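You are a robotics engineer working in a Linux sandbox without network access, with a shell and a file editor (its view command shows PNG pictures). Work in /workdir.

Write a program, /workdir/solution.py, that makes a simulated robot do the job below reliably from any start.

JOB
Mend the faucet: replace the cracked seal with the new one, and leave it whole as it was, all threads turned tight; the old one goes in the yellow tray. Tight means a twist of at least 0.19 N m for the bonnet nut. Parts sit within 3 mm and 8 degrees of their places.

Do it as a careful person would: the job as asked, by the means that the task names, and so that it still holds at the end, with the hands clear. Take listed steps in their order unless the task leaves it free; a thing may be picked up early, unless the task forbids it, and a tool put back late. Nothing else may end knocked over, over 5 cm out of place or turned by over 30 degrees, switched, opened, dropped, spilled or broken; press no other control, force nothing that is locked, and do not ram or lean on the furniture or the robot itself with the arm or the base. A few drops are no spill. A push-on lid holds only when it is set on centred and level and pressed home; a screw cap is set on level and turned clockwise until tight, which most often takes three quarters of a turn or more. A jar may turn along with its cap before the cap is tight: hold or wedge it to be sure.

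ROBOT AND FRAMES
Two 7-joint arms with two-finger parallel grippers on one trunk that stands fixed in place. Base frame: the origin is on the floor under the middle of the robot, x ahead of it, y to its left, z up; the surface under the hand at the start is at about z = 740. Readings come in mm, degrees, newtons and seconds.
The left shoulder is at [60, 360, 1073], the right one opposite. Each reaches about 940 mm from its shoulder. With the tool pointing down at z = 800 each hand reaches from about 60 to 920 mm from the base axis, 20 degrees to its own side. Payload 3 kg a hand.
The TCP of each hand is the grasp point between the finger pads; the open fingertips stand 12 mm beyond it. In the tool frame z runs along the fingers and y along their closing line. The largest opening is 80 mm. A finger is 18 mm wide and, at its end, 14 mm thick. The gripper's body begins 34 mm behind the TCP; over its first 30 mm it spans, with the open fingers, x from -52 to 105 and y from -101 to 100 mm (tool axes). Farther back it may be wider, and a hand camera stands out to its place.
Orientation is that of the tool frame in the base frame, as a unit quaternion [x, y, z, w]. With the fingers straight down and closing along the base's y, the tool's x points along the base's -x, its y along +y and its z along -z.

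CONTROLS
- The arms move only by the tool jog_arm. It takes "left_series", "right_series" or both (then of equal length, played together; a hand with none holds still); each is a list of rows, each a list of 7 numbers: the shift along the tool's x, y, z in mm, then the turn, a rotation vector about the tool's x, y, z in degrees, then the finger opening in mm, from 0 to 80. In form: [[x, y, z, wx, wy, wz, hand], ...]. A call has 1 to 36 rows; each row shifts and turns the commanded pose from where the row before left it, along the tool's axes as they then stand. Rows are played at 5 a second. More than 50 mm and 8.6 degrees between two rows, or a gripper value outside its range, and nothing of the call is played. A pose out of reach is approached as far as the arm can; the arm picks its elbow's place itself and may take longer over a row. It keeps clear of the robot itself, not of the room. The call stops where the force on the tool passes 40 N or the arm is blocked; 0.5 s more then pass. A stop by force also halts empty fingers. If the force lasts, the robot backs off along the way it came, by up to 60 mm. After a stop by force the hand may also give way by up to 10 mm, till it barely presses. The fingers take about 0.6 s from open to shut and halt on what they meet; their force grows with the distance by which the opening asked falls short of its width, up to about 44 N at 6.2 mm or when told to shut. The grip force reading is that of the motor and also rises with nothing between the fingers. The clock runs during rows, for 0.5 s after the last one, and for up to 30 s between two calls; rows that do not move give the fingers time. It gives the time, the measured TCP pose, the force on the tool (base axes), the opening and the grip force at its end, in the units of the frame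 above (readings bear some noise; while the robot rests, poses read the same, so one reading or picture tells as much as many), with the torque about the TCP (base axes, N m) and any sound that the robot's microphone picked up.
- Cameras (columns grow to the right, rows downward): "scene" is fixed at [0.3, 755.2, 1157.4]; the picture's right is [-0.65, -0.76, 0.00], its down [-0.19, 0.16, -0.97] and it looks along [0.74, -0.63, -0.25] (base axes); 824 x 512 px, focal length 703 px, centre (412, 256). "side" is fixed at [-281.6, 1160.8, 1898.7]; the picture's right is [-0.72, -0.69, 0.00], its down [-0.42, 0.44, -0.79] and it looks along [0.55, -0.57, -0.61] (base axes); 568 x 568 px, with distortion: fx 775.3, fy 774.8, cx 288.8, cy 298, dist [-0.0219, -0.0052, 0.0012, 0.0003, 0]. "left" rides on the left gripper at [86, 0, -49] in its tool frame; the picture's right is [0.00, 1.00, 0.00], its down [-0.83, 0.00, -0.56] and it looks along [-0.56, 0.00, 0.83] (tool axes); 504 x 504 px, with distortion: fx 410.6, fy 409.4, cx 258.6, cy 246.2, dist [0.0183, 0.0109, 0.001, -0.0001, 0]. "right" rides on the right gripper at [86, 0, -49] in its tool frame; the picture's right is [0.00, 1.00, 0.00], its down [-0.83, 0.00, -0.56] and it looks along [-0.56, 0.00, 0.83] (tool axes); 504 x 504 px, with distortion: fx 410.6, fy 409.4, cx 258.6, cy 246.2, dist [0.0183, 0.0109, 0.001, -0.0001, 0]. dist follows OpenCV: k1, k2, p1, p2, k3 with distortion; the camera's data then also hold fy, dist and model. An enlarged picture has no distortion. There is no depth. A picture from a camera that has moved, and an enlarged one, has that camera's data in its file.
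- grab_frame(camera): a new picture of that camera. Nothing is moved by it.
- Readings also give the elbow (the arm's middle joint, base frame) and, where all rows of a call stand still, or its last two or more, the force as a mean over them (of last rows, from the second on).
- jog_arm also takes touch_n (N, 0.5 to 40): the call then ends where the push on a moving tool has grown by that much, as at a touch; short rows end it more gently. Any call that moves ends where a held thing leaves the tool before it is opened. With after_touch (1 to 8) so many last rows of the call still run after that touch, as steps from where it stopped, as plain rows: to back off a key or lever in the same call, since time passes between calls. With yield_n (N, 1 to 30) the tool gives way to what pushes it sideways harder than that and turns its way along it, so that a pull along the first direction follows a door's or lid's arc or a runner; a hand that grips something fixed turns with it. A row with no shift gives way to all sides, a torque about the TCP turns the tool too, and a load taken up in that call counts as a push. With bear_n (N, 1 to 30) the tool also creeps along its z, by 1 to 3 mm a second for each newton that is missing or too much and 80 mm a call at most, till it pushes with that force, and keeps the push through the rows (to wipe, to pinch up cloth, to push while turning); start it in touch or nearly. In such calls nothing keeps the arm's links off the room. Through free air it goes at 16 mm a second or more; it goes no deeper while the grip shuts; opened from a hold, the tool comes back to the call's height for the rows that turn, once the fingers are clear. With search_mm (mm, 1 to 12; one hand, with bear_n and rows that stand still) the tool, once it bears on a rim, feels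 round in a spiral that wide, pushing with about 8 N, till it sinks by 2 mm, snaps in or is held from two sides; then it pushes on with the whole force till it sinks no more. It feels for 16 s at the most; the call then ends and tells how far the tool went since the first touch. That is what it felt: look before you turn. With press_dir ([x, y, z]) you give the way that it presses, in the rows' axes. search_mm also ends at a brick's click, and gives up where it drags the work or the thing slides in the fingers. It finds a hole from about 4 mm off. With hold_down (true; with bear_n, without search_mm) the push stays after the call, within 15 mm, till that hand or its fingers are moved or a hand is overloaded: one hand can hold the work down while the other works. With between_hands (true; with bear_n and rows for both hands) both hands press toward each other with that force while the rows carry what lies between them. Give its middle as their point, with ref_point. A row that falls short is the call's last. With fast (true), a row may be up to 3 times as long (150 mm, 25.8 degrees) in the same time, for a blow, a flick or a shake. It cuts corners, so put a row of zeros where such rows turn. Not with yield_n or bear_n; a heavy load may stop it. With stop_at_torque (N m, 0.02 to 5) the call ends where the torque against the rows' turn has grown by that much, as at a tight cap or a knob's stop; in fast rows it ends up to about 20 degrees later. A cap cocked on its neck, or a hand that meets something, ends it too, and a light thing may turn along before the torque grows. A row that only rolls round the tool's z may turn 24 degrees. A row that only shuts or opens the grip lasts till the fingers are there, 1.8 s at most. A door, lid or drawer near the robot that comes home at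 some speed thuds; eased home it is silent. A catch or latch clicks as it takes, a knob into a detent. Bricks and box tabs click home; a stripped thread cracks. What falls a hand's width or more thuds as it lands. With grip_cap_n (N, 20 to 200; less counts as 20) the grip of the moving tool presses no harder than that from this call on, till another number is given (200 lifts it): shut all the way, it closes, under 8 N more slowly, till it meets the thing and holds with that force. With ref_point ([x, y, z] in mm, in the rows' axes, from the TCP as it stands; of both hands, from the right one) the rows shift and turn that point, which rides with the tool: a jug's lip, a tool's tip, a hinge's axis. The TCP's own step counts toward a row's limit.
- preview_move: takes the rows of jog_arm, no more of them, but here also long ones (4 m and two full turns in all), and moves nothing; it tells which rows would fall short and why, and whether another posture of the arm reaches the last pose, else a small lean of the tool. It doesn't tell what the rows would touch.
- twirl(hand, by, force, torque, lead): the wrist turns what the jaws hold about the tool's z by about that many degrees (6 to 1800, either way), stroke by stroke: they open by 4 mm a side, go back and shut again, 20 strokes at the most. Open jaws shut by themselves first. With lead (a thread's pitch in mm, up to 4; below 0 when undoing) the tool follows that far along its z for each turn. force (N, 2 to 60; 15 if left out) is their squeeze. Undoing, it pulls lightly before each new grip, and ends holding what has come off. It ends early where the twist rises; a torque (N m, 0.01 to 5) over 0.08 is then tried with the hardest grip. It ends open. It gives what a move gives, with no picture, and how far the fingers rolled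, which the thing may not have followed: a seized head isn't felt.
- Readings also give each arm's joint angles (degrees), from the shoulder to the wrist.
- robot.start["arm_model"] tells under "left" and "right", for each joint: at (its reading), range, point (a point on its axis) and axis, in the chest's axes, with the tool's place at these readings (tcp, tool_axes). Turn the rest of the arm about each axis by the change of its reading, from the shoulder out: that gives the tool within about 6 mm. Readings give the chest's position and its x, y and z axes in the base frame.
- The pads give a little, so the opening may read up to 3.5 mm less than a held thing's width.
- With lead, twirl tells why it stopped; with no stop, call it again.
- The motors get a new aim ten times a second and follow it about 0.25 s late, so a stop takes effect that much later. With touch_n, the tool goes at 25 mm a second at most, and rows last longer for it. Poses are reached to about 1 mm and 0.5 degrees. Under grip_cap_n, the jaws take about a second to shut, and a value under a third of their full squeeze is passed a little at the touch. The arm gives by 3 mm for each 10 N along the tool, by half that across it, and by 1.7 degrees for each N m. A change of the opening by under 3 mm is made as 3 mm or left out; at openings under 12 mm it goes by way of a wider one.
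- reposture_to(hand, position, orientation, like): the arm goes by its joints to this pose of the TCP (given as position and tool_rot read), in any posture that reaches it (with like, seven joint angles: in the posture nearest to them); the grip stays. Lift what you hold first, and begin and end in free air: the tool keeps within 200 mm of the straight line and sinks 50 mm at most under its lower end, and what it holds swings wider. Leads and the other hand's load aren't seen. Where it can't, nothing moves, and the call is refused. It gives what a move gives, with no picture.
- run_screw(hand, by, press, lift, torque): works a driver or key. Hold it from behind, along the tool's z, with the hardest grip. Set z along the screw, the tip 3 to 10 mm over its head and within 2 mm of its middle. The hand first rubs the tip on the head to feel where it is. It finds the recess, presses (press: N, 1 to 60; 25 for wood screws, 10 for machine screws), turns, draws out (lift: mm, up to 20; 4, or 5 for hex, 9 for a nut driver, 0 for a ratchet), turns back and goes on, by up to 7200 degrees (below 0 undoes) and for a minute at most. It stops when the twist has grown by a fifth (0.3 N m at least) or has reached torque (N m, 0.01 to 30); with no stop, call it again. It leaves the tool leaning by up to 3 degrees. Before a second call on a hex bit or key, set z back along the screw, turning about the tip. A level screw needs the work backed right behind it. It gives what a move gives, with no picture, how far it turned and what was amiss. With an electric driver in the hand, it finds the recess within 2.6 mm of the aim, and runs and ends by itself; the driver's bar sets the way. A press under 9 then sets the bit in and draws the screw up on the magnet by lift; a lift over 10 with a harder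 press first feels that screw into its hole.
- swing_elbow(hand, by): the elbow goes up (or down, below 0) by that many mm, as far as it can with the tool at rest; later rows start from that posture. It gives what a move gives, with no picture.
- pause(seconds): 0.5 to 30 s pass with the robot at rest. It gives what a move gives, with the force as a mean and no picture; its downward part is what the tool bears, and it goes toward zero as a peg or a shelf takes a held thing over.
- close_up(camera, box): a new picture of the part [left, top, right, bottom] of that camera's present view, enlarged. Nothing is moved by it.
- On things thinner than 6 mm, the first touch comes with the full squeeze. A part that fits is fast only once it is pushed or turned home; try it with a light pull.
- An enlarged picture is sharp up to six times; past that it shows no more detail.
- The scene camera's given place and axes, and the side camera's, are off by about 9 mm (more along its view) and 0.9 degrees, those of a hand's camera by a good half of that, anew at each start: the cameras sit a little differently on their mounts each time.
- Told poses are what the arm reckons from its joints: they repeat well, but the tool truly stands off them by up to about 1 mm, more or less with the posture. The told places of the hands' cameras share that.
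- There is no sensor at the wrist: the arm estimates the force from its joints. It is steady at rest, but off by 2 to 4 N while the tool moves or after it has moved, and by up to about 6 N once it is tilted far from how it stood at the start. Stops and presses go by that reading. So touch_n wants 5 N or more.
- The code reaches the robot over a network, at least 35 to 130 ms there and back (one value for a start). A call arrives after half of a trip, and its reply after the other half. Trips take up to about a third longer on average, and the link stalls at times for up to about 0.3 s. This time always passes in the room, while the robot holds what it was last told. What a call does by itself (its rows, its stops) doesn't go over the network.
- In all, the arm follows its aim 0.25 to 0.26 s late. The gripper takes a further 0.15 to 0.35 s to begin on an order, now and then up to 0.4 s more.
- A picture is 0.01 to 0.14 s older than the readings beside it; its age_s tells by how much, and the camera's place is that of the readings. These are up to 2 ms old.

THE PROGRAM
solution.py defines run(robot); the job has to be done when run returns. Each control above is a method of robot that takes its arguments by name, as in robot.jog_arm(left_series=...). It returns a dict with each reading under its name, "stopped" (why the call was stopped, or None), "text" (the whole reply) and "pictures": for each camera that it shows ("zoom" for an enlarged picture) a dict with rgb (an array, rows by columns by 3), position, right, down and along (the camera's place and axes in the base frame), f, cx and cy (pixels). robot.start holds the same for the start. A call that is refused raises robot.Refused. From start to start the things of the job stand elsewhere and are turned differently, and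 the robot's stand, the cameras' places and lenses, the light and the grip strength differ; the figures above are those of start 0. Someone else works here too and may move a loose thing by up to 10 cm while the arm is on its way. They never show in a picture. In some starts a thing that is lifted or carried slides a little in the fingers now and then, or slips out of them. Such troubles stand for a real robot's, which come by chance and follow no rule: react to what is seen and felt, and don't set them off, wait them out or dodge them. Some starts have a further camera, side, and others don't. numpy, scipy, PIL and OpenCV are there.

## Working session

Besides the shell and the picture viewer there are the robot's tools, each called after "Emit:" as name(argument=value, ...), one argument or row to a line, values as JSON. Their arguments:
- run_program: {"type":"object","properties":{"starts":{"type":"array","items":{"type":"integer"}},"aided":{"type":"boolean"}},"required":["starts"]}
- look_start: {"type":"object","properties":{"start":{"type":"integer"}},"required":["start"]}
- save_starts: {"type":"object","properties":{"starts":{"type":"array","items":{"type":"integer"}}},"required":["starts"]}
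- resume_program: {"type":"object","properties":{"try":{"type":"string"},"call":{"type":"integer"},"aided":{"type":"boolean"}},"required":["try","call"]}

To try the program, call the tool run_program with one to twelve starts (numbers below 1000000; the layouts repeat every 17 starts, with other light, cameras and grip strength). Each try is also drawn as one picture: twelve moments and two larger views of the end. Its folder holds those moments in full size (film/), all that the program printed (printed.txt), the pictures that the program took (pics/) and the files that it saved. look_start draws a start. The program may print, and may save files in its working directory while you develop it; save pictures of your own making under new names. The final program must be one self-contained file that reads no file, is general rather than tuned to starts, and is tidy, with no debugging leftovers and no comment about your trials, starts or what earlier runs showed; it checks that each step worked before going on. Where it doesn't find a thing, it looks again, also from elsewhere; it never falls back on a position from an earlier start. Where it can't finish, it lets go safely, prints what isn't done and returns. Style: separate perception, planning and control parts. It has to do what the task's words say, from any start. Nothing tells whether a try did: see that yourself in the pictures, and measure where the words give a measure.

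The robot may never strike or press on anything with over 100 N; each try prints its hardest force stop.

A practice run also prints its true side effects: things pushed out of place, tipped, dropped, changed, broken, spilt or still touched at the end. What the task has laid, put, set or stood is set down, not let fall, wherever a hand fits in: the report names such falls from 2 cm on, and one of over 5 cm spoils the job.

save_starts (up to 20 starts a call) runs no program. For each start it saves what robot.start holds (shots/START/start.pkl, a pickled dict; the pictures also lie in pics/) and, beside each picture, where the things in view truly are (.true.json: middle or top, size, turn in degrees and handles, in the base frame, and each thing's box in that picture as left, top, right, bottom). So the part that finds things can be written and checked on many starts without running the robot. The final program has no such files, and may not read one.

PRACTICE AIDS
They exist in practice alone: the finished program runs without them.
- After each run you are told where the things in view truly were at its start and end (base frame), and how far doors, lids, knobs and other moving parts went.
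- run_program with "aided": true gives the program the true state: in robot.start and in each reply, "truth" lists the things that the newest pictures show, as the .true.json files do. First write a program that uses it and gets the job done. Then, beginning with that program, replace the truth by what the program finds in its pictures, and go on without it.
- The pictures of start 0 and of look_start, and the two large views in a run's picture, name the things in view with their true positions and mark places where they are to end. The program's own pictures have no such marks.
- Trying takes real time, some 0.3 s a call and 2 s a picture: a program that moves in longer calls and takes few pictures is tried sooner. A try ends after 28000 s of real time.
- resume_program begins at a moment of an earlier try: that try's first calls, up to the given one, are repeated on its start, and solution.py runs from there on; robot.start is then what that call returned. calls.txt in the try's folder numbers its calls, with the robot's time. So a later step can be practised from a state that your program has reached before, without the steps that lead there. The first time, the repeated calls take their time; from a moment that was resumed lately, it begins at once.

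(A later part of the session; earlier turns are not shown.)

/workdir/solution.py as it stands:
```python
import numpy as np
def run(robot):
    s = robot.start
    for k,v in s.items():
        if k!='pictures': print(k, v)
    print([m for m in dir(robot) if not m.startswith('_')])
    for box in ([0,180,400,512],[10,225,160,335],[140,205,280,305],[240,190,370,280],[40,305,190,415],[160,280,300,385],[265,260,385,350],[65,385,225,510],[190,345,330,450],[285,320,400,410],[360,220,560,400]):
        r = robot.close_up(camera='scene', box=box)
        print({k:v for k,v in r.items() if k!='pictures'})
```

View /workdir/v/a.png

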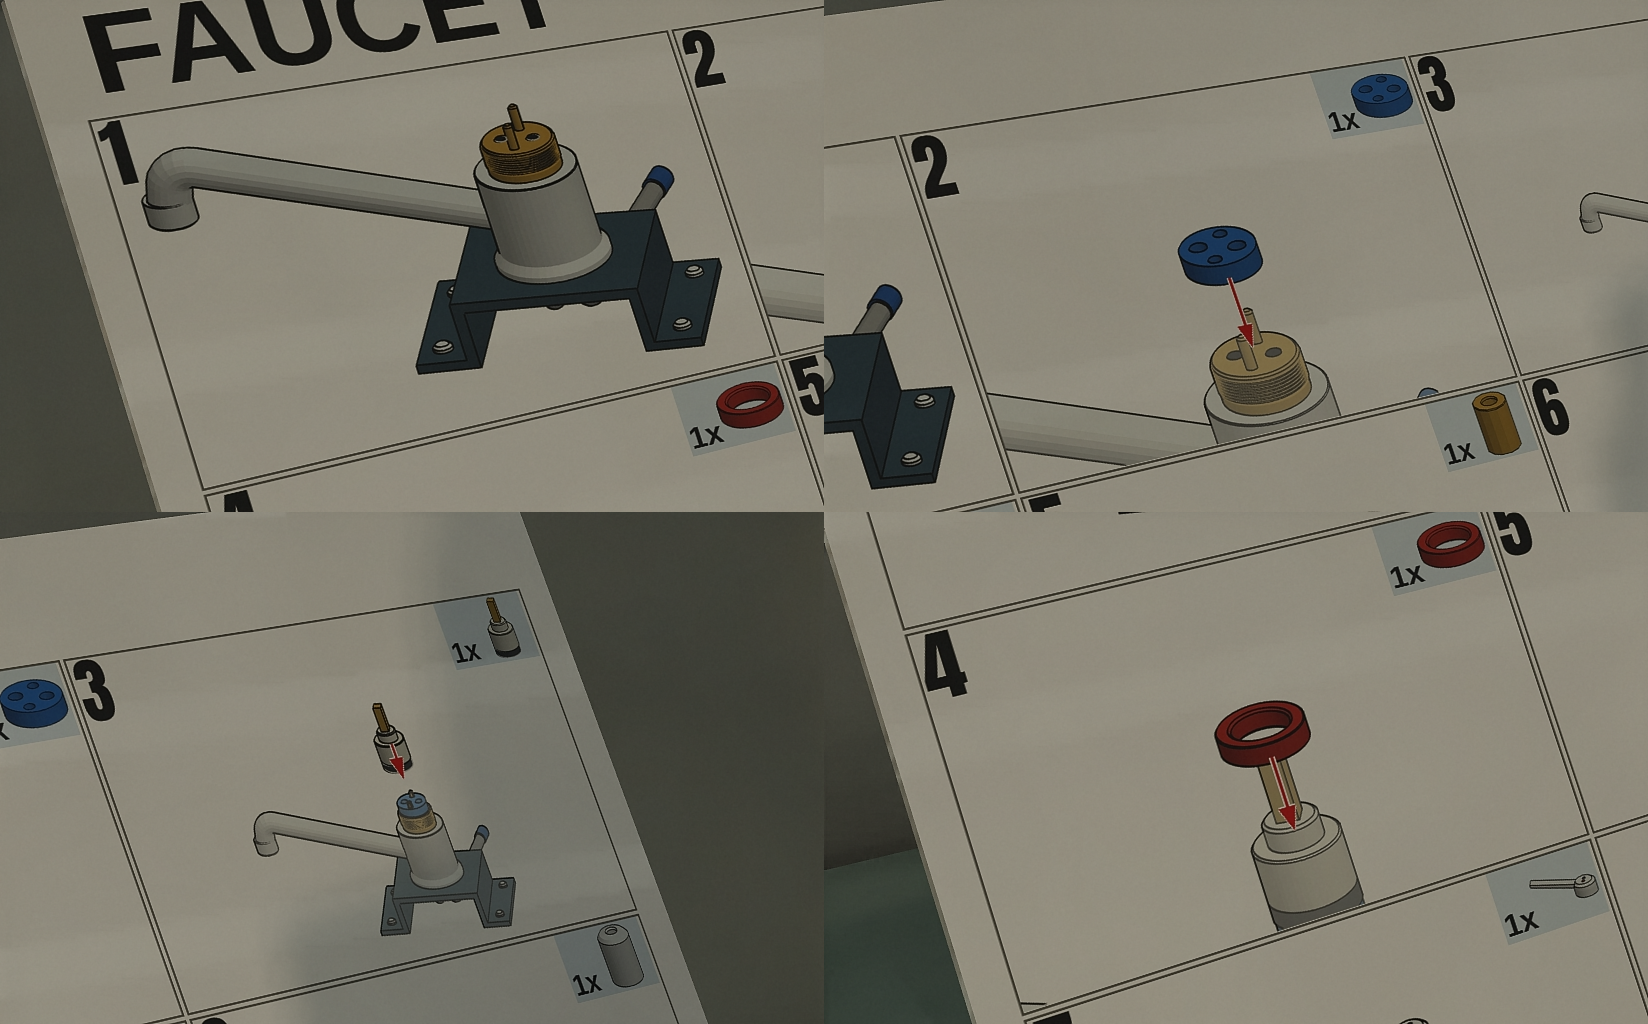

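View /workdir/v/b.png

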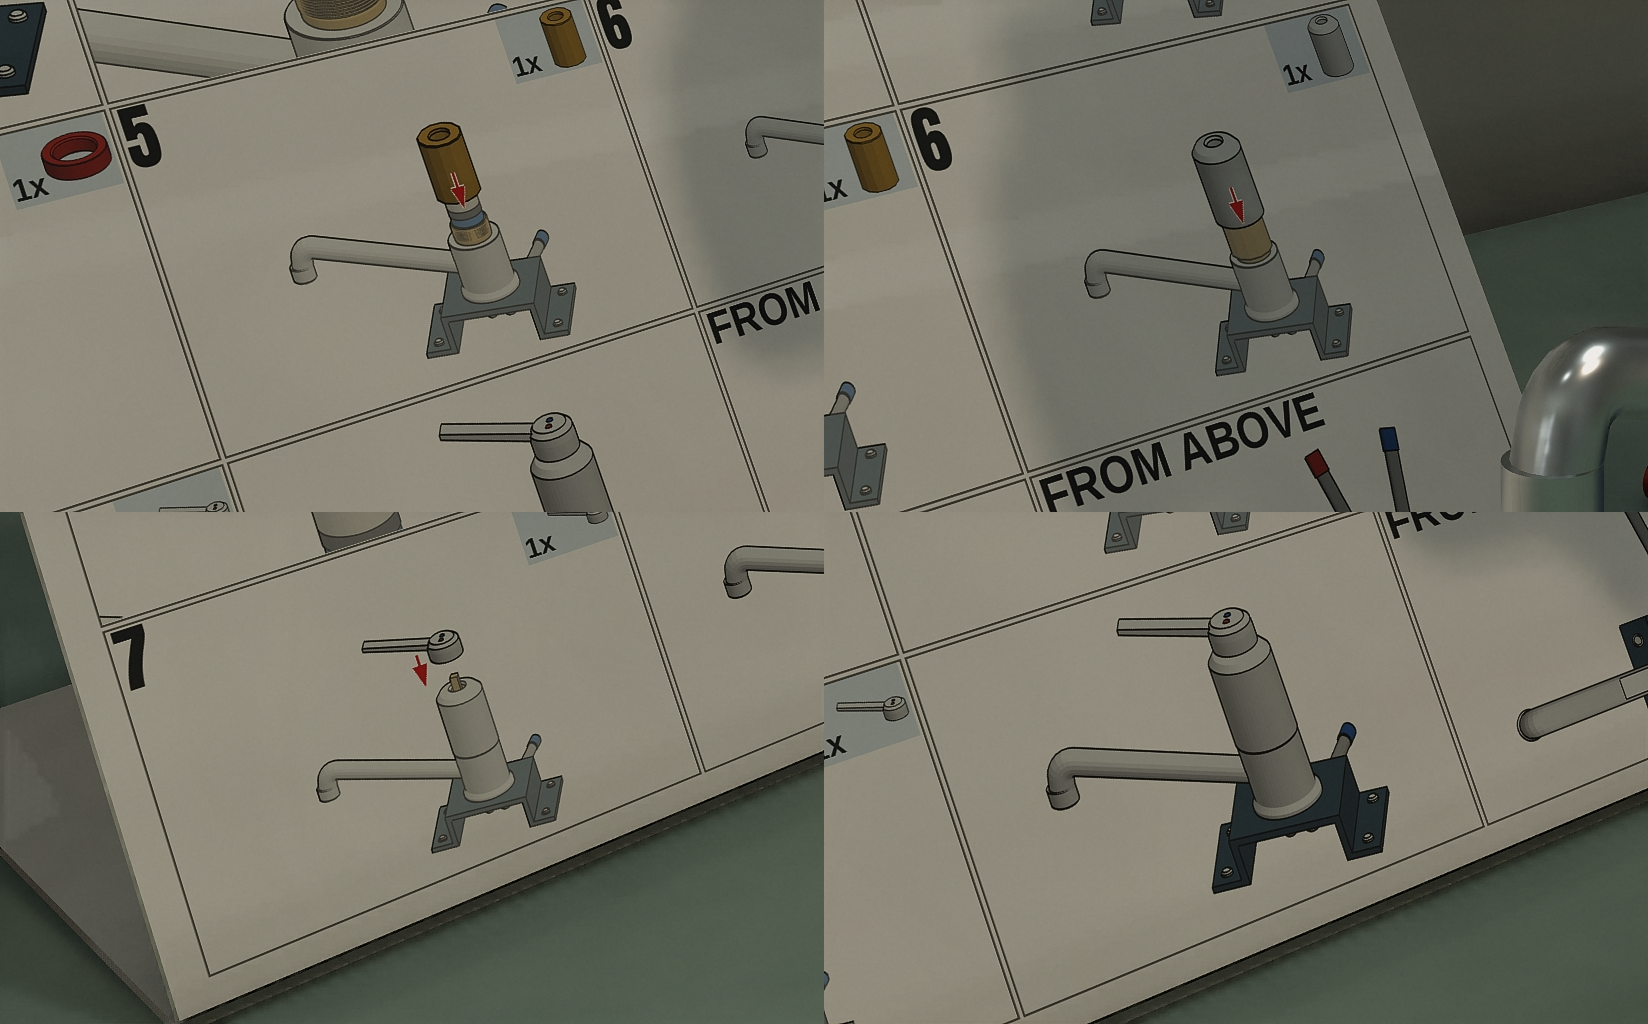

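View /workdir/v/c.png

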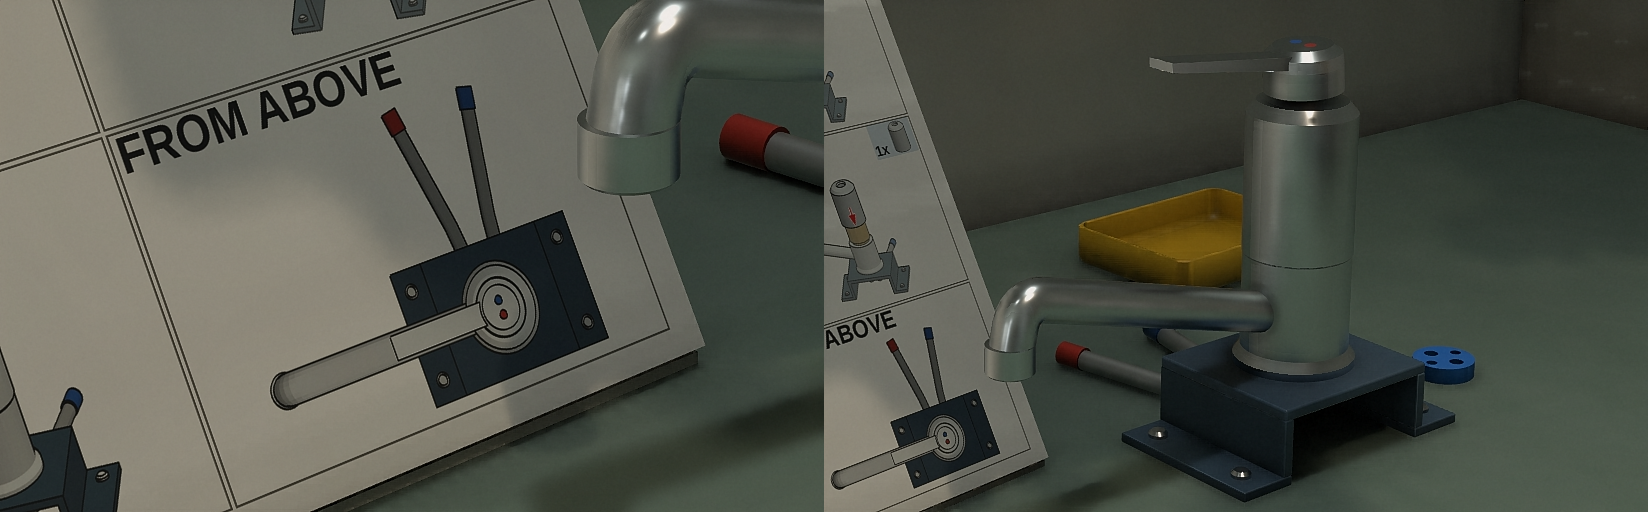

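```bash
cd /workdir; cat > vw.py <<'EOF'
from PIL import Image, ImageDraw
import sys
def mont(files,cols,name,scale=1.0,labels=True):
    ims=[Image.open(f).convert('RGB') if isinstance(f,str) else f for f in files]
    if scale!=1: ims=[i.resize((int(i.size[0]*scale),int(i.size[1]*scale)),Image.LANCZOS) for i in ims]
    w=max(i.size[0] for i in ims);h=max(i.size[1] for i in ims)
    M=Image.new('RGB',(w*cols,h*((len(ims)+cols-1)//cols)))
    for k,i in enumerate(ims):
        if labels and isinstance(files[k],str):
            ImageDraw.Draw(i).text((3,3),'/'.join(files[k].split('/')[-3:]).replace('/pics',''),fill=(255,255,0))
        M.paste(i,((k%cols)*w,(k//cols)*h))
    M.save(name)
if __name__=='__main__':
    mont(sys.argv[4:],int(sys.argv[2]),sys.argv[1],float(sys.argv[3]))
EOF
python3 vw.py v/a.png 4 0.5 $(for i in $(seq 1 16); do echo shots/$i/pics/000_scene.png; done)
python3 vw.py v/b.png 6 0.55 $(for i in $(seq 1 12); do echo shots/$i/pics/000_right.png shots/$i/pics/000_left.png; done)
python3 - <<'EOF'
import pickle
for i in range(17):
    s=pickle.load(open(f'shots/{i}/start.pkl','rb'))
    print(i,s['left_position'],s['right_position'],s['chest position'],s['chest axes'][0],{k:(v['rgb'].shape,round(v['f'])) for k,v in s['pictures'].items()}, s['pictures']['scene']['position'])
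print(s['pictures']['left'].keys())
EOF
```

```text
0 [538.1, 248.5, 1170.4] [530.5, -174.9, 1176.5] [-0.0, 0.2, 1073.1] [1.0, -0.0002, 0.0] {'scene': ((512, 824, 3), 703), 'right': ((504, 504, 3), 411), 'left': ((504, 504, 3), 411), 'side': ((568, 568, 3), 775)} [3.0000e-01 7.5520e+02 1.1574e+03]
1 [590.5, 280.3, 1119.3] [569.6, -294.1, 1170.7] [0.0, 0.0, 1072.8] [1.0, 0.0, 0.0] {'scene': ((512, 824, 3), 703), 'right': ((504, 504, 3), 411), 'left': ((504, 504, 3), 411), 'side': ((568, 568, 3), 775)} [   8.1  714.  1230.8]
2 [505.8, 299.4, 1219.1] [538.2, -209.8, 1117.5] [0.0, -0.0, 1072.8] [1.0, 0.0, 0.0] {'scene': ((512, 824, 3), 703), 'right': ((504, 504, 3), 411), 'left': ((504, 504, 3), 411), 'side': ((568, 568, 3), 775)} [  -0.  1183.6 1471.6]
3 [561.6, 271.9, 1149.7] [606.1, -240.0, 1185.3] [-0.1, -0.1, 1072.9] [1.0, -0.0002, 0.0] {'scene': ((512, 824, 3), 703), 'right': ((504, 504, 3), 411), 'left': ((504, 504, 3), 411), 'side': ((568, 568, 3), 568)} [-107.   581.  1298.6]
4 [616.9, 288.9, 1197.9] [485.2, -239.1, 1116.9] [0.0, 0.1, 1072.9] [1.0, -0.0002, 0.0] {'scene': ((512, 824, 3), 703), 'right': ((504, 504, 3), 411), 'left': ((504, 504, 3), 411), 'side': ((568, 568, 3), 622)} [-171.2 1112.6 1332.2]
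5 [631.2, 301.2, 1135.4] [534.4, -159.8, 1109.5] [-0.0, 0.1, 1072.9] [1.0, -0.0002, 0.0] {'scene': ((512, 824, 3), 703), 'right': ((504, 504, 3), 411), 'left': ((504, 504, 3), 411), 'side': ((568, 568, 3), 612)} [-204.2 1586.9 1658.4]
6 [529.3, 300.6, 1109.6] [648.3, -246.1, 1187.5] [-0.0, -0.1, 1073.1] [1.0, -0.0002, 0.0] {'scene': ((512, 824, 3), 703), 'right': ((504, 504, 3), 411), 'left': ((504, 504, 3), 411), 'side': ((568, 568, 3), 576)} [ 162.7 1752.3 1344.6]
7 [545.3, 147.5, 1156.9] [596.0, -260.1, 1203.0] [-0.2, 0.0, 1073.0] [1.0, -0.0002, 0.0] {'scene': ((512, 824, 3), 703), 'right': ((504, 504, 3), 411), 'left': ((504, 504, 3), 411), 'side': ((568, 568, 3), 586)} [ 224.6  782.8 1260.4]
8 [648.0, 238.9, 1193.2] [555.0, -177.8, 1181.9] [0.1, -0.0, 1073.0] [1.0, -0.0002, 0.0] {'scene': ((512, 824, 3), 596), 'right': ((504, 504, 3), 411), 'left': ((504, 504, 3), 411), 'side': ((568, 568, 3), 600)} [ 541.6 1107.7 1273.8]
9 [644.6, 193.6, 1144.3] [600.4, -357.8, 1151.4] [0.1, 0.0, 1073.1] [1.0, -0.0002, 0.0] {'scene': ((512, 824, 3), 647), 'right': ((504, 504, 3), 411), 'left': ((504, 504, 3), 411), 'side': ((568, 568, 3), 775)} [ 259.8  912.5 1191.9]
10 [579.2, 268.8, 1174.6] [646.1, -234.5, 1152.9] [0.0, -0.1, 1072.9] [1.0, -0.0002, 0.0] {'scene': ((512, 824, 3), 684), 'right': ((504, 504, 3), 411), 'left': ((504, 504, 3), 411), 'side': ((568, 568, 3), 775)} [ 156.8  962.6 1198.8]
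11 [441.9, 270.7, 1143.8] [604.5, -255.2, 1145.8] [0.1, 0.1, 1073.1] [1.0, -0.0002, 0.0] {'scene': ((512, 824, 3), 654), 'right': ((504, 504, 3), 411), 'left': ((504, 504, 3), 411), 'side': ((568, 568, 3), 627)} [ -79.7  732.  1315.5]
12 [508.6, 243.0, 1186.6] [518.9, -301.9, 1115.7] [-0.1, 0.2, 1073.2] [1.0, 0.0, 0.0] {'scene': ((512, 824, 3), 703), 'right': ((504, 504, 3), 411), 'left': ((504, 504, 3), 411), 'side': ((568, 568, 3), 569)} [  32.5 1134.  1440.8]
13 [562.1, 321.6, 1186.3] [587.0, -186.6, 1177.3] [-0.0, 0.0, 1073.0] [1.0, -0.0002, 0.0] {'scene': ((512, 824, 3), 703), 'right': ((504, 504, 3), 411), 'left': ((504, 504, 3), 411), 'side': ((568, 568, 3), 528)} [-305.5  867.5 1276.2]
14 [557.6, 322.8, 1132.8] [606.4, -180.8, 1200.5] [-0.1, 0.2, 1073.1] [1.0, 0.0, 0.0] {'scene': ((512, 824, 3), 703), 'right': ((504, 504, 3), 411), 'left': ((504, 504, 3), 411), 'side': ((568, 568, 3), 775)} [-136.8  774.  1313.9]
15 [491.0, 334.4, 1200.2] [593.5, -116.9, 1128.4] [0.0, -0.0, 1073.0] [1.0, -0.0002, 0.0] {'scene': ((512, 824, 3), 703), 'right': ((504, 504, 3), 411), 'left': ((504, 504, 3), 411), 'side': ((568, 568, 3), 775)} [ 324.  1051.4 1262.1]
16 [467.5, 282.5, 1178.9] [549.5, -146.8, 1126.0] [-0.0, 0.2, 1072.8] [1.0, -0.0002, 0.0] {'scene': ((512, 824, 3), 688), 'right': ((504, 504, 3), 411), 'left': ((504, 504, 3), 411), 'side': ((568, 568, 3), 775)} [ 223.5  886.  1271.2]
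dict_keys(['position', 'right', 'down', 'along', 'f', 'cx', 'cy', 'fy', 'dist', 'model', 'age_s', 'rgb'])
```

View /workdir/v/a.png

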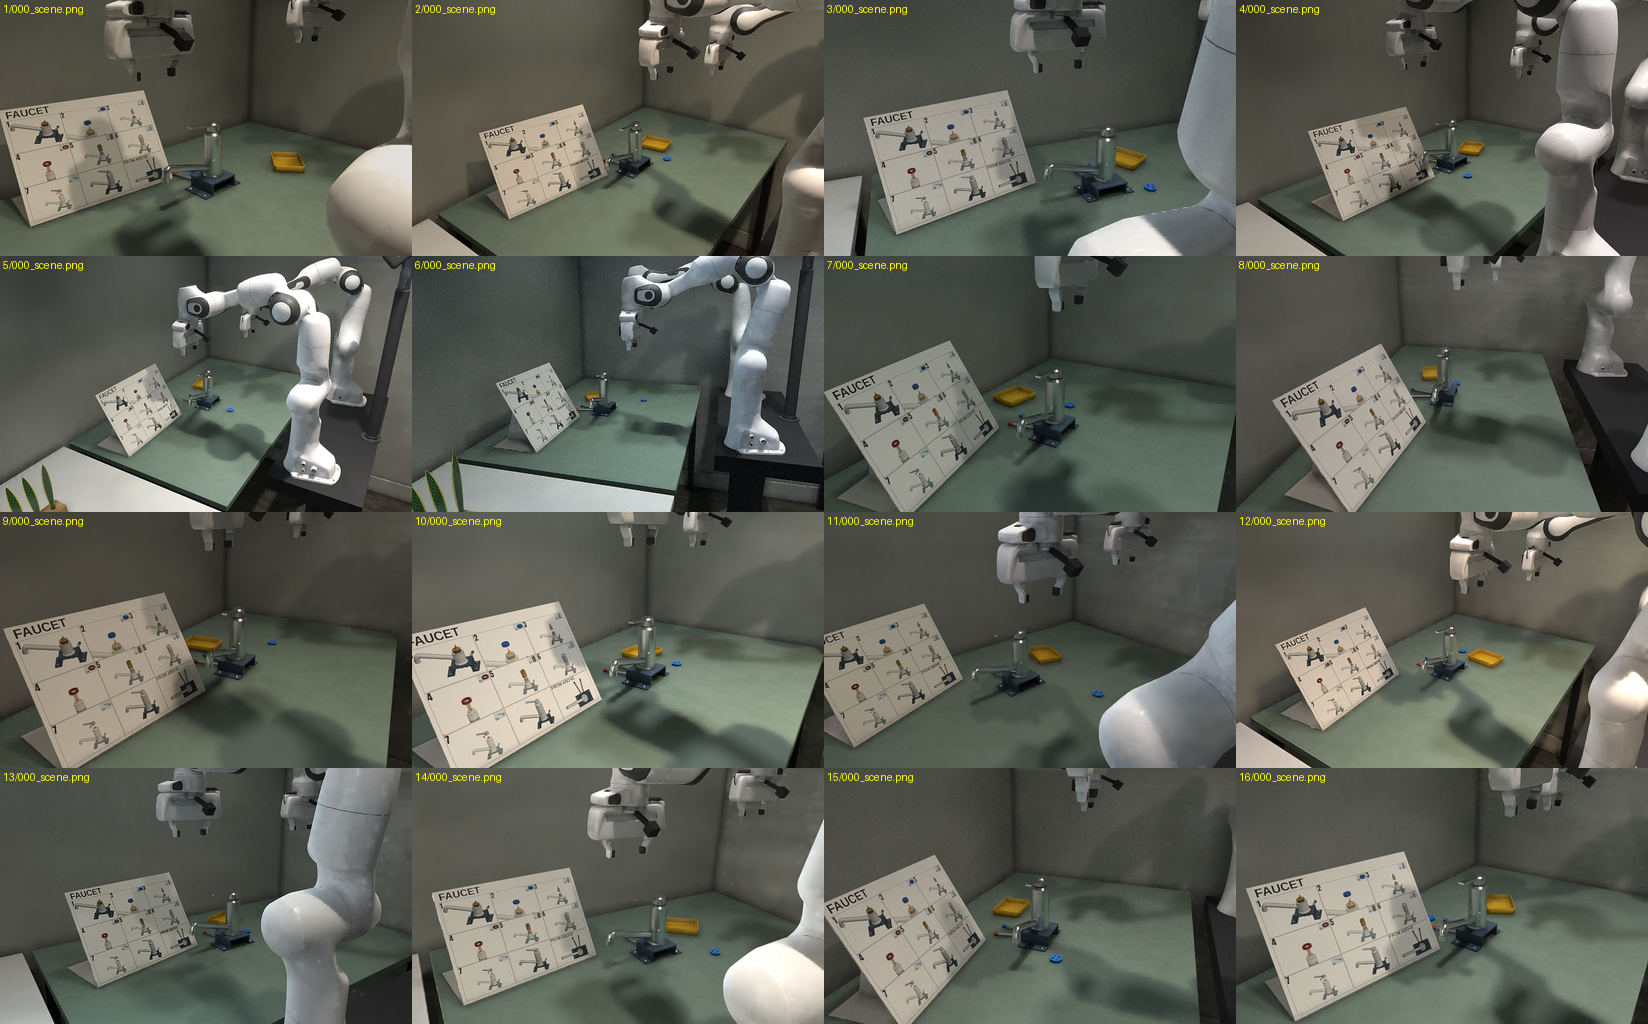

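View /workdir/v/b.png

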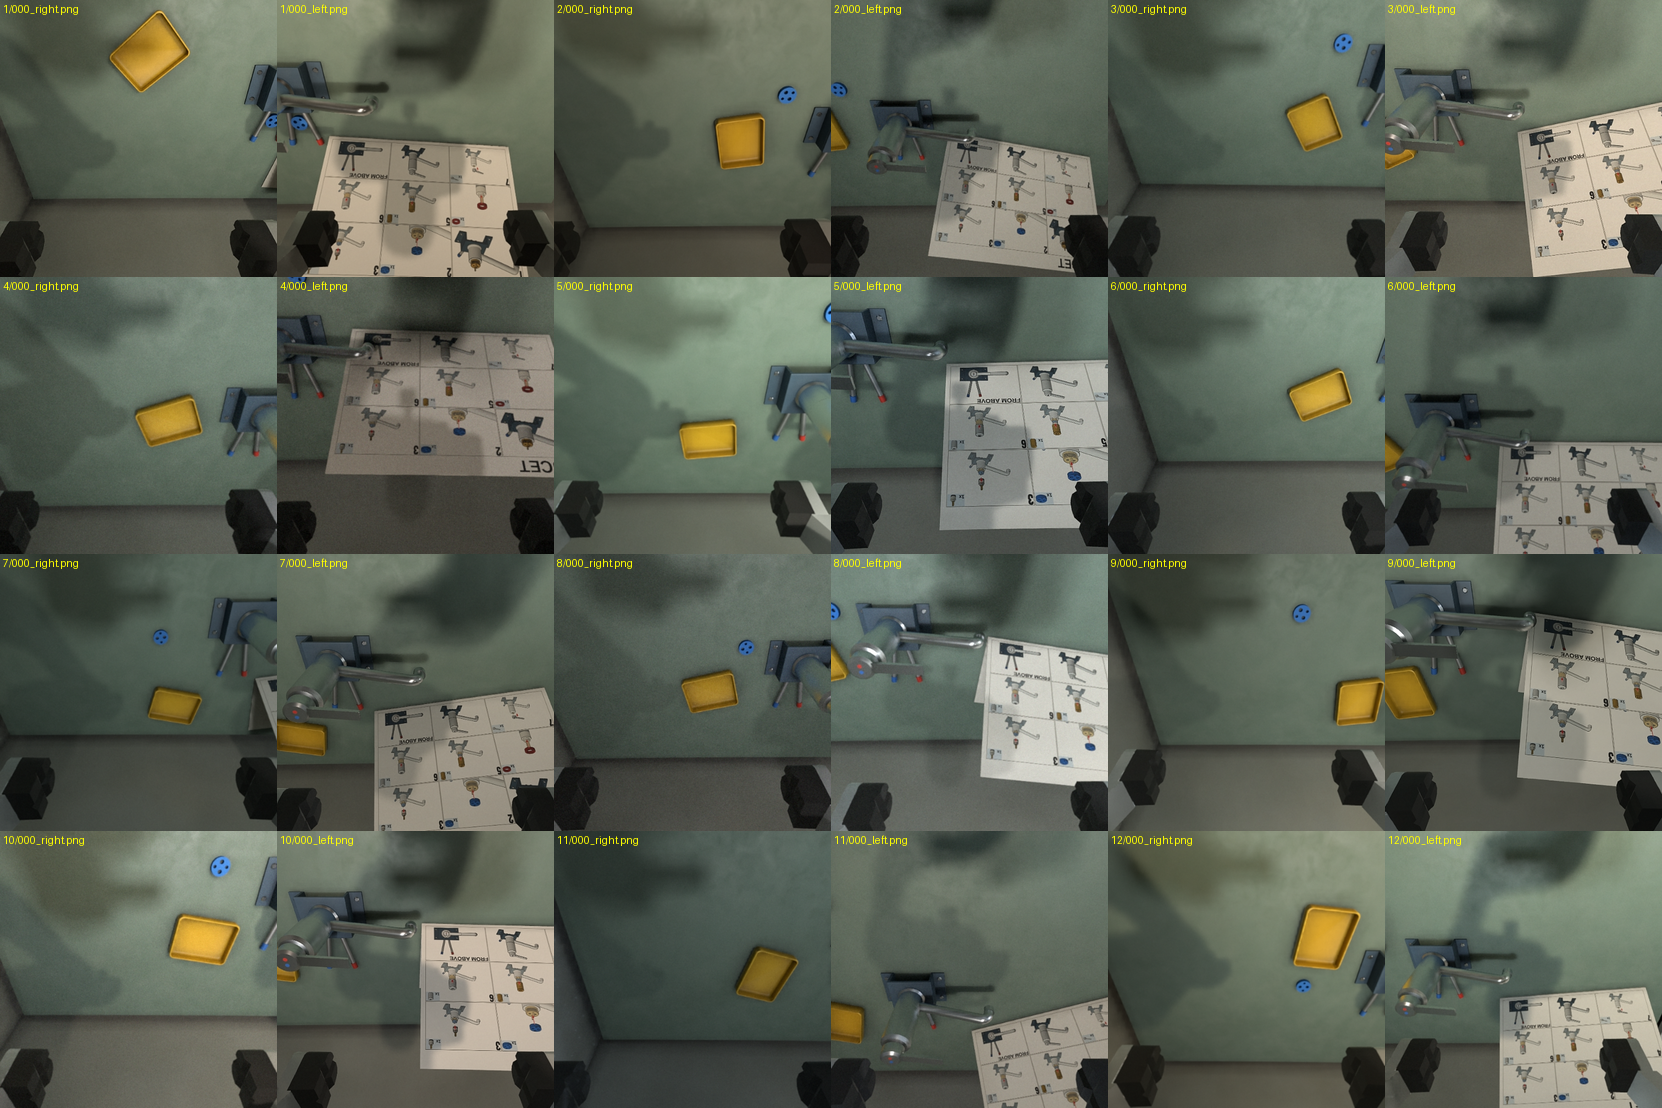

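```bash
cd /workdir; mkdir -p dev; cat > dev/xlib.py <<'EOF'
import numpy as np, json, pickle, cv2
from scipy.spatial.transform import Rotation as Rot
np.set_printoptions(precision=2, suppress=True, linewidth=200)
DOWN=np.diag([-1.,1.,-1.])
def Rz(d): return Rot.from_euler('z',d,degrees=True).as_matrix()
def Ry(d): return Rot.from_euler('y',d,degrees=True).as_matrix()
def Rx(d): return Rot.from_euler('x',d,degrees=True).as_matrix()
def down(yaw=0): return Rz(yaw)@DOWN
class X:
    def __init__(s,robot,side,gap=None):
        s.r=robot; s.side=side; s.last=robot.start; s.gap=gap if gap is not None else min(80,robot.start[side+'_finger_gap'])
    def upd(s,res,tag=''):
        if s.side+'_position' in res: s.last=res
        k=s.side
        ex=[l for l in res['text'].split('\n') if not l.startswith(('left_','right_','chest','time_s'))]
        print(f"[{tag}] t={res.get('time_s')} p={s.p} e={Rot.from_matrix(s.R@DOWN.T).as_euler('zyx',degrees=True)} F={res.get(k+'_ft_force')} T={res.get(k+'_torque')} gap={res.get(k+'_finger_gap')} gf={res.get(k+'_grip_force')} stop={res.get('stopped')} pics={list(res.get('pictures',{}))} {ex}")
        return res
    @property
    def p(s): return np.array(s.last[s.side+'_position'])
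    @property
    def R(s): return Rot.from_quat(s.last[s.side+'_tool_rot']).as_matrix()
    def rows(s,p,R,gap,step,astep):
        p0,R0=s.p,s.R
        rv=Rot.from_matrix(R0.T@R).as_rotvec(degrees=True)
        n=max(1,int(np.ceil(max(np.linalg.norm(p-p0)/step,np.linalg.norm(rv)/astep))))
        out=[];Rc=R0
        for i in range(n):
            out.append([*(Rc.T@(p-p0)/n),*(rv/n),gap]); Rc=Rc@Rot.from_rotvec(rv/n,degrees=True).as_matrix()
        return [[float(v) for v in r] for r in out]
    def jog(s,rows,tag='jog',**kw):
        return s.upd(s.r.jog_arm(**{s.side+'_series':rows},**kw),tag)
    def go(s,p=None,R=None,gap=None,step=35,astep=8,tag='go',**kw):
        p=s.p if p is None else np.array(p,float); R=s.R if R is None else R
        if gap is not None: s.gap=gap
        rows=s.rows(p,R,s.gap,step,astep)
        while rows:
            res=s.jog(rows[:36],tag,**kw); rows=rows[36:]
            if res['stopped']: break
        return res
    def by(s,d,**kw): return s.go(s.p+np.array(d,float),**kw)
    def grip(s,gap,**kw):
        s.gap=gap
        return s.jog([[0,0,0,0,0,0,gap]]*3,'grip',**kw)
    def snap(s,cam=None):
        r=s.r.grab_frame(camera=cam or s.side); 
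        if 'truth' in r: print('   truth',r['truth'])
        return r
    def zoom_at(s,P,half,cam=None):
        cam=cam or s.side
        r=s.snap(cam); c=r['pictures'][cam]
        d=np.array(P)-c['position']; z=d@c['along']
        u=c['cx']+c['f']*(d@c['right'])/z; v=c['cy']+c['f']*(d@c['down'])/z; h=c['f']*half/z
        H,W=c['rgb'].shape[:2]
        b=[max(0,u-h),max(0,v-h),min(W,u+h),min(H,v+h)]
        return s.r.close_up(camera=cam,box=[int(x) for x in b])
    def zoom(s,cam,c,P,half):
        d=np.array(P)-c['position']; z=d@c['along']
        u=c['cx']+c['f']*(d@c['right'])/z; v=c['cy']+c['f']*(d@c['down'])/z; h=c['f']*half/z
        return s.r.close_up(camera=cam,box=[int(x) for x in [u-h,v-h,u+h,v+h]])
EOF
cat > dev/mk.sh <<'EOF'
#!/bin/bash
cat /workdir/dev/xlib.py - > /workdir/solution.py
EOF
chmod +x dev/mk.sh
dev/mk.sh <<'EOF'
def run(robot):
    L=X(robot,'left'); Rr=X(robot,'right')
    r=Rr.go([400,-400,1150],down(-20))
    print(r['text']); print(r.keys())
    L.go([670,70,1040],down(0))
    L.go([670,70,1040],down(0))
    L.zoom_at([670,70,945],45)
    L.go([670,70,1000],down(0))
    L.zoom_at([670,70,945],45)
    print(robot.preview_move(left_series=[[0,0,0,0,0,170,80]])['text'])
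    print(robot.preview_move(left_series=[[0,0,0,0,0,-170,80]])['text'])
    L.go([670,70,944],down(0),step=15)
    L.grip(0,grip_cap_n=30)
    L.zoom_at([670,70,940],45)
    L.zoom_at([670,70,920],70,'scene')
    for i in range(4):
        L.by([0,0,3],step=1.5)
    L.by([0,0,40],step=5)
    L.zoom_at([670,70,940],70,'scene')
    L.zoom_at([670,70,940],45)
EOF
```

```text
(no output)
```

Emit:
run_program(
  starts=[0],
  aided=true,
)

```text
start 0: the program ran to its end; ended at 19 s after 25 calls; force stops 0; side effects: none; picture: runs/003_start0/film.png
truly, at the start (base frame, mm): new seal middle [674.0, -53.0, 744.0], turned -175.0 degrees; faucet handle middle [670.0, 107.0, 936.0], turned -90.0 degrees; trim sleeve middle [670.0, 70.0, 879.0], turned -90.0 degrees; scrap top [900.0, -78.0, 744.0], turned -87.0 degrees
truly, at the end (base frame, mm): new seal middle [674.0, -53.0, 744.0], turned -175.0 degrees; faucet handle middle [671.0, 107.0, 936.0], turned -90.0 degrees; trim sleeve middle [670.0, 70.0, 879.0], turned -90.0 degrees; scrap top [900.0, -78.0, 744.0], turned -87.0 degrees; yellow tray middle [900.0, -78.0, 752.0], turned -87.0 degrees; faucet leaflet middle [786.0, 413.0, 873.0], turned -84.0 degrees
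ne pics=[] ["left joints allow a turn about the tool's z of: [260.0, -100.0]"]
[go] t=14.3 p=[671.8  64.5 961.1] e=[-0.57 -0.57 -0.35] F=[1.1, -0.8, -1.5] T=[0.04, 0.21, -0.09] gap=0.0 gf=26.5 stop=None pics=[] ["left joints allow a turn about the tool's z of: [260.0, -100.0]"]
[go] t=15.3 p=[671.9  64.6 964.8] e=[-0.57 -0.57 -0.35] F=[0.8, -1.0, -1.2] T=[0.11, 0.15, -0.11] gap=0.0 gf=26.0 stop=None pics=[] ["left joints allow a turn about the tool's z of: [260.0, -100.0]"]
[go] t=16.3 p=[671.5  64.4 967.7] e=[-0.57 -0.57 -0.35] F=[0.9, -0.6, -1.0] T=[0.08, 0.12, -0.16] gap=0.0 gf=25.9 stop=None pics=[] ["left joints allow a turn about the tool's z of: [260.0, -100.0]"]
[go] t=18.5 p=[ 672.    65.1 1007.8] e=[-0.58 -0.69 -0.35] F=[0.2, -0.6, -1.5] T=[0.03, 0.06, -0.02] gap=0.0 gf=26.1 stop=None pics=[] ["left joints allow a turn about the tool's z of: [260.0, -100.0]"]
   truth [{'name': 'new seal', 'centre': [674.0, -53.0, 744.0], 'size': [34.0, 34.0, 9.0], 'yaw': -175.0, 'tilt': 0, 'foot_top_z': [740.0, 749.0]}, {'name': 'faucet handle', 'centre': [671.0, 107.0, 936.0], 'size': [112.0, 40.0, 35.0], 'yaw': -90.0, 'tilt': 4, 'foot_top_z': [915.0, 958.0]}, {'name': 'trim sleeve', 'centre': [670.0, 70.0, 879.0], 'size': [56.0, 56.0, 81.0], 'yaw': -90.0, 'tilt': 0, 'foot_top_z': [838.0, 919.0]}, {'name': 'scrap', 'top': [900.0, -78.0, 744.0], 'size': [124.0, 94.0], 'yaw': -87.0}, {'name': 'yellow tray', 'centre': [900.0, -78.0, 752.0], 'size': [130.0, 100.0, 25.0], 'yaw': -87.0, 'tilt': 0, 'foot_top_z': [740.0, 765.0]}, {'name': 'faucet leaflet', 'centre': [786.0, 413.0, 873.0], 'size': [420.0, 193.0, 265.0], 'yaw': -84.0, 'tilt': 0, 'foot_top_z': [740.0, 1005.0]}]
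   truth [{'name': 'new seal', 'centre': [674.0, -53.0, 744.0], 'size': [34.0, 34.0, 9.0], 'yaw': -175.0, 'tilt': 0, 'foot_top_z': [740.0, 749.0]}, {'name': 'faucet handle', 'centre': [671.0, 107.0, 936.0], 'size': [112.0, 40.0, 35.0], 'yaw': -90.0, 'tilt': 4, 'foot_top_z': [915.0, 958.0]}, {'name': 'trim sleeve', 'centre': [670.0, 70.0, 879.0], 'size': [56.0, 56.0, 81.0], 'yaw': -90.0, 'tilt': 0, 'foot_top_z': [838.0, 919.0]}, {'name': 'scrap', 'top': [900.0, -78.0, 744.0], 'size': [124.0, 94.0], 'yaw': -87.0}, {'name': 'yellow tray', 'centre': [900.0, -78.0, 752.0], 'size': [130.0, 100.0, 25.0], 'yaw': -87.0, 'tilt': 0, 'foot_top_z': [740.0, 765.0]}, {'name': 'faucet leaflet', 'centre': [786.0, 413.0, 873.0], 'size': [420.0, 193.0, 265.0], 'yaw': -84.0, 'tilt': 0, 'foot_top_z': [740.0, 1005.0]}]
```

```bash
cd /workdir; grep -v '^   truth' runs/003_start0/printed.txt | cut -c1-330; ls runs/003_start0/pics/*.png; cat runs/003_start0/calls.txt | cut -c1-200; python3 vw.py v/a.png 4 0.8 $(ls runs/003_start0/pics/*.png | tail -n +5)
```

```text
[go] t=2.3 p=[ 399.8 -399.9 1150.4] e=[-20.28   0.    -0.  ] F=[-0.3, -0.3, -0.5] T=[0.2, -0.1, -0.02] gap=80.1 gf=0.1 stop=None pics=[] ["right joints allow a turn about the tool's z of: [170.0, -280.0]"]
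time_s: 2.3
left_position: [538.2, 248.6, 1170.3]
left_tool_rot: [0.001, 1.0, 0.0, -0.002]
left_ft_force: [0.9, -0.5, -0.5]
left_torque: [0.11, 0.16, 0.0]
left_finger_gap: 80.1
left_grip_force: 0.1
left_joint angles: [6.9, -12.7, 5.6, 118.0, 1.3, 74.8, 12.0]
left_elbow: [70.0, 351.0, 1399.0]
right_position: [399.8, -399.9, 1150.4]
right_tool_rot: [0.176, 0.984, 0.0, 0.0]
right_ft_force: [-0.3, -0.3, -0.5]
right_torque: [0.2, -0.1, -0.02]
right_finger_gap: 80.1
right_grip_force: 0.1
right_joint angles: [2.4, -40.1, -7.2, 143.5, -4.7, 76.5, 18.2]
right_elbow: [-80.0, -376.0, 1366.8]
right joints allow a turn about the tool's z of: [170.0, -280.0]
chest position: [0.1, 0.3, 1073.1]
chest axes: [[1.0, -0.0001, -0.0001], [0.0001, 1.0, -0.0001], [0.0001, 0.0001, 1.0]]
dict_keys(['stopped', 'text', 'time_s', 'left_position', 'left_tool_rot', 'left_ft_force', 'left_torque', 'left_finger_gap', 'left_grip_force', 'left_joint angles', 'left_elbow', 'right_position', 'right_tool_rot', 'right_ft_force', 'right_torque', 'right_finger_gap', 'right_grip_force', 'right_joint angles', 'right_elbow', "rig
[go] t=4.5 p=[ 670.6   70.4 1040.1] e=[-0.    0.23  0.11] F=[1.7, 0.0, -0.1] T=[-0.1, 0.18, 0.02] gap=80.1 gf=0.0 stop=None pics=[] ["left joints allow a turn about the tool's z of: [260.0, -90.0]"]
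[go] t=5.3 p=[ 669.5   69.7 1039.6] e=[-0.   -0.23 -0.34] F=[1.8, -1.1, 0.1] T=[0.16, 0.23, -0.06] gap=80.1 gf=0.0 stop=None pics=[] ["left joints allow a turn about the tool's z of: [260.0, -90.0]"]
[go] t=6.5 p=[ 669.4   70.5 1000.1] e=[ 0.    0.11 -0.  ] F=[0.2, -0.5, 0.0] T=[0.09, 0.11, -0.11] gap=80.1 gf=0.1 stop=None pics=[] ["left joints allow a turn about the tool's z of: [260.0, -100.0]"]
every row is in reach
left hand would fall short: row 1 (row 1: joint 7 at its end (1 is at the shoulder); short by 0.0 mm and 41.0 degrees; another posture of the arm reaches the last pose)
[go] t=8.2 p=[671.6  70.8 950. ] e=[ 0.   -0.34  1.03] F=[-0.7, 2.7, 10.5] T=[0.39, 0.09, 0.02] gap=80.1 gf=0.1 stop=None pics=[] ["left joints allow a turn about the tool's z of: [260.0, -100.0]"]
[grip] t=11.6 p=[672.1  63.7 955.9] e=[-0.57 -0.57 -0.35] F=[0.4, -2.1, 1.0] T=[0.15, 0.19, -0.05] gap=0.0 gf=26.0 stop=stopped in row 2 (left hand): the held thing left the tool; the commanded pose is now the measured one pics=[] ["left joints allow a turn about the tool's z of: [260.0, -100.0]", 'stopped in row 2 (left hand): 
[go] t=13.3 p=[671.8  64.6 958.5] e=[-0.57 -0.57 -0.35] F=[0.6, -1.4, -1.6] T=[0.16, 0.17, -0.1] gap=0.0 gf=26.1 stop=None pics=[] ["left joints allow a turn about the tool's z of: [260.0, -100.0]"]
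[go] t=14.3 p=[671.8  64.5 961.1] e=[-0.57 -0.57 -0.35] F=[1.1, -0.8, -1.5] T=[0.04, 0.21, -0.09] gap=0.0 gf=26.5 stop=None pics=[] ["left joints allow a turn about the tool's z of: [260.0, -100.0]"]
[go] t=15.3 p=[671.9  64.6 964.8] e=[-0.57 -0.57 -0.35] F=[0.8, -1.0, -1.2] T=[0.11, 0.15, -0.11] gap=0.0 gf=26.0 stop=None pics=[] ["left joints allow a turn about the tool's z of: [260.0, -100.0]"]
[go] t=16.3 p=[671.5  64.4 967.7] e=[-0.57 -0.57 -0.35] F=[0.9, -0.6, -1.0] T=[0.08, 0.12, -0.16] gap=0.0 gf=25.9 stop=None pics=[] ["left joints allow a turn about the tool's z of: [260.0, -100.0]"]
[go] t=18.5 p=[ 672.    65.1 1007.8] e=[-0.58 -0.69 -0.35] F=[0.2, -0.6, -1.5] T=[0.03, 0.06, -0.02] gap=0.0 gf=26.1 stop=None pics=[] ["left joints allow a turn about the tool's z of: [260.0, -100.0]"]
runs/003_start0/pics/000_left.png
runs/003_start0/pics/000_right.png
runs/003_start0/pics/000_scene.png
runs/003_start0/pics/000_side.png
runs/003_start0/pics/005_left.png
runs/003_start0/pics/006_zoom.png
runs/003_start0/pics/008_left.png
runs/003_start0/pics/009_zoom.png
runs/003_start0/pics/015_left.png
runs/003_start0/pics/016_zoom.png
runs/003_start0/pics/017_scene.png
runs/003_start0/pics/018_zoom.png
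runs/003_start0/pics/025_scene.png
runs/003_start0/pics/026_zoom.png
runs/003_start0/pics/027_left.png
runs/003_start0/pics/028_zoom.png
1 2.3 s jog_arm
2 4.5 s jog_arm
3 5.3 s jog_arm
4 5.3 s grab_frame
5 5.5 s close_up
6 6.5 s jog_arm
7 6.6 s grab_frame
8 6.7 s close_up
9 6.8 s preview_move
10 6.8 s preview_move
11 8.2 s jog_arm
12 11.6 s jog_arm
13 11.7 s grab_frame
14 11.8 s close_up
15 11.9 s grab_frame
16 12.1 s close_up
17 13.3 s jog_arm
18 14.3 s jog_arm
19 15.3 s jog_arm
20 16.3 s jog_arm
21 18.5 s jog_arm
22 18.6 s grab_frame
23 18.6 s close_up
24 18.8 s grab_frame
25 18.9 s close_up
```

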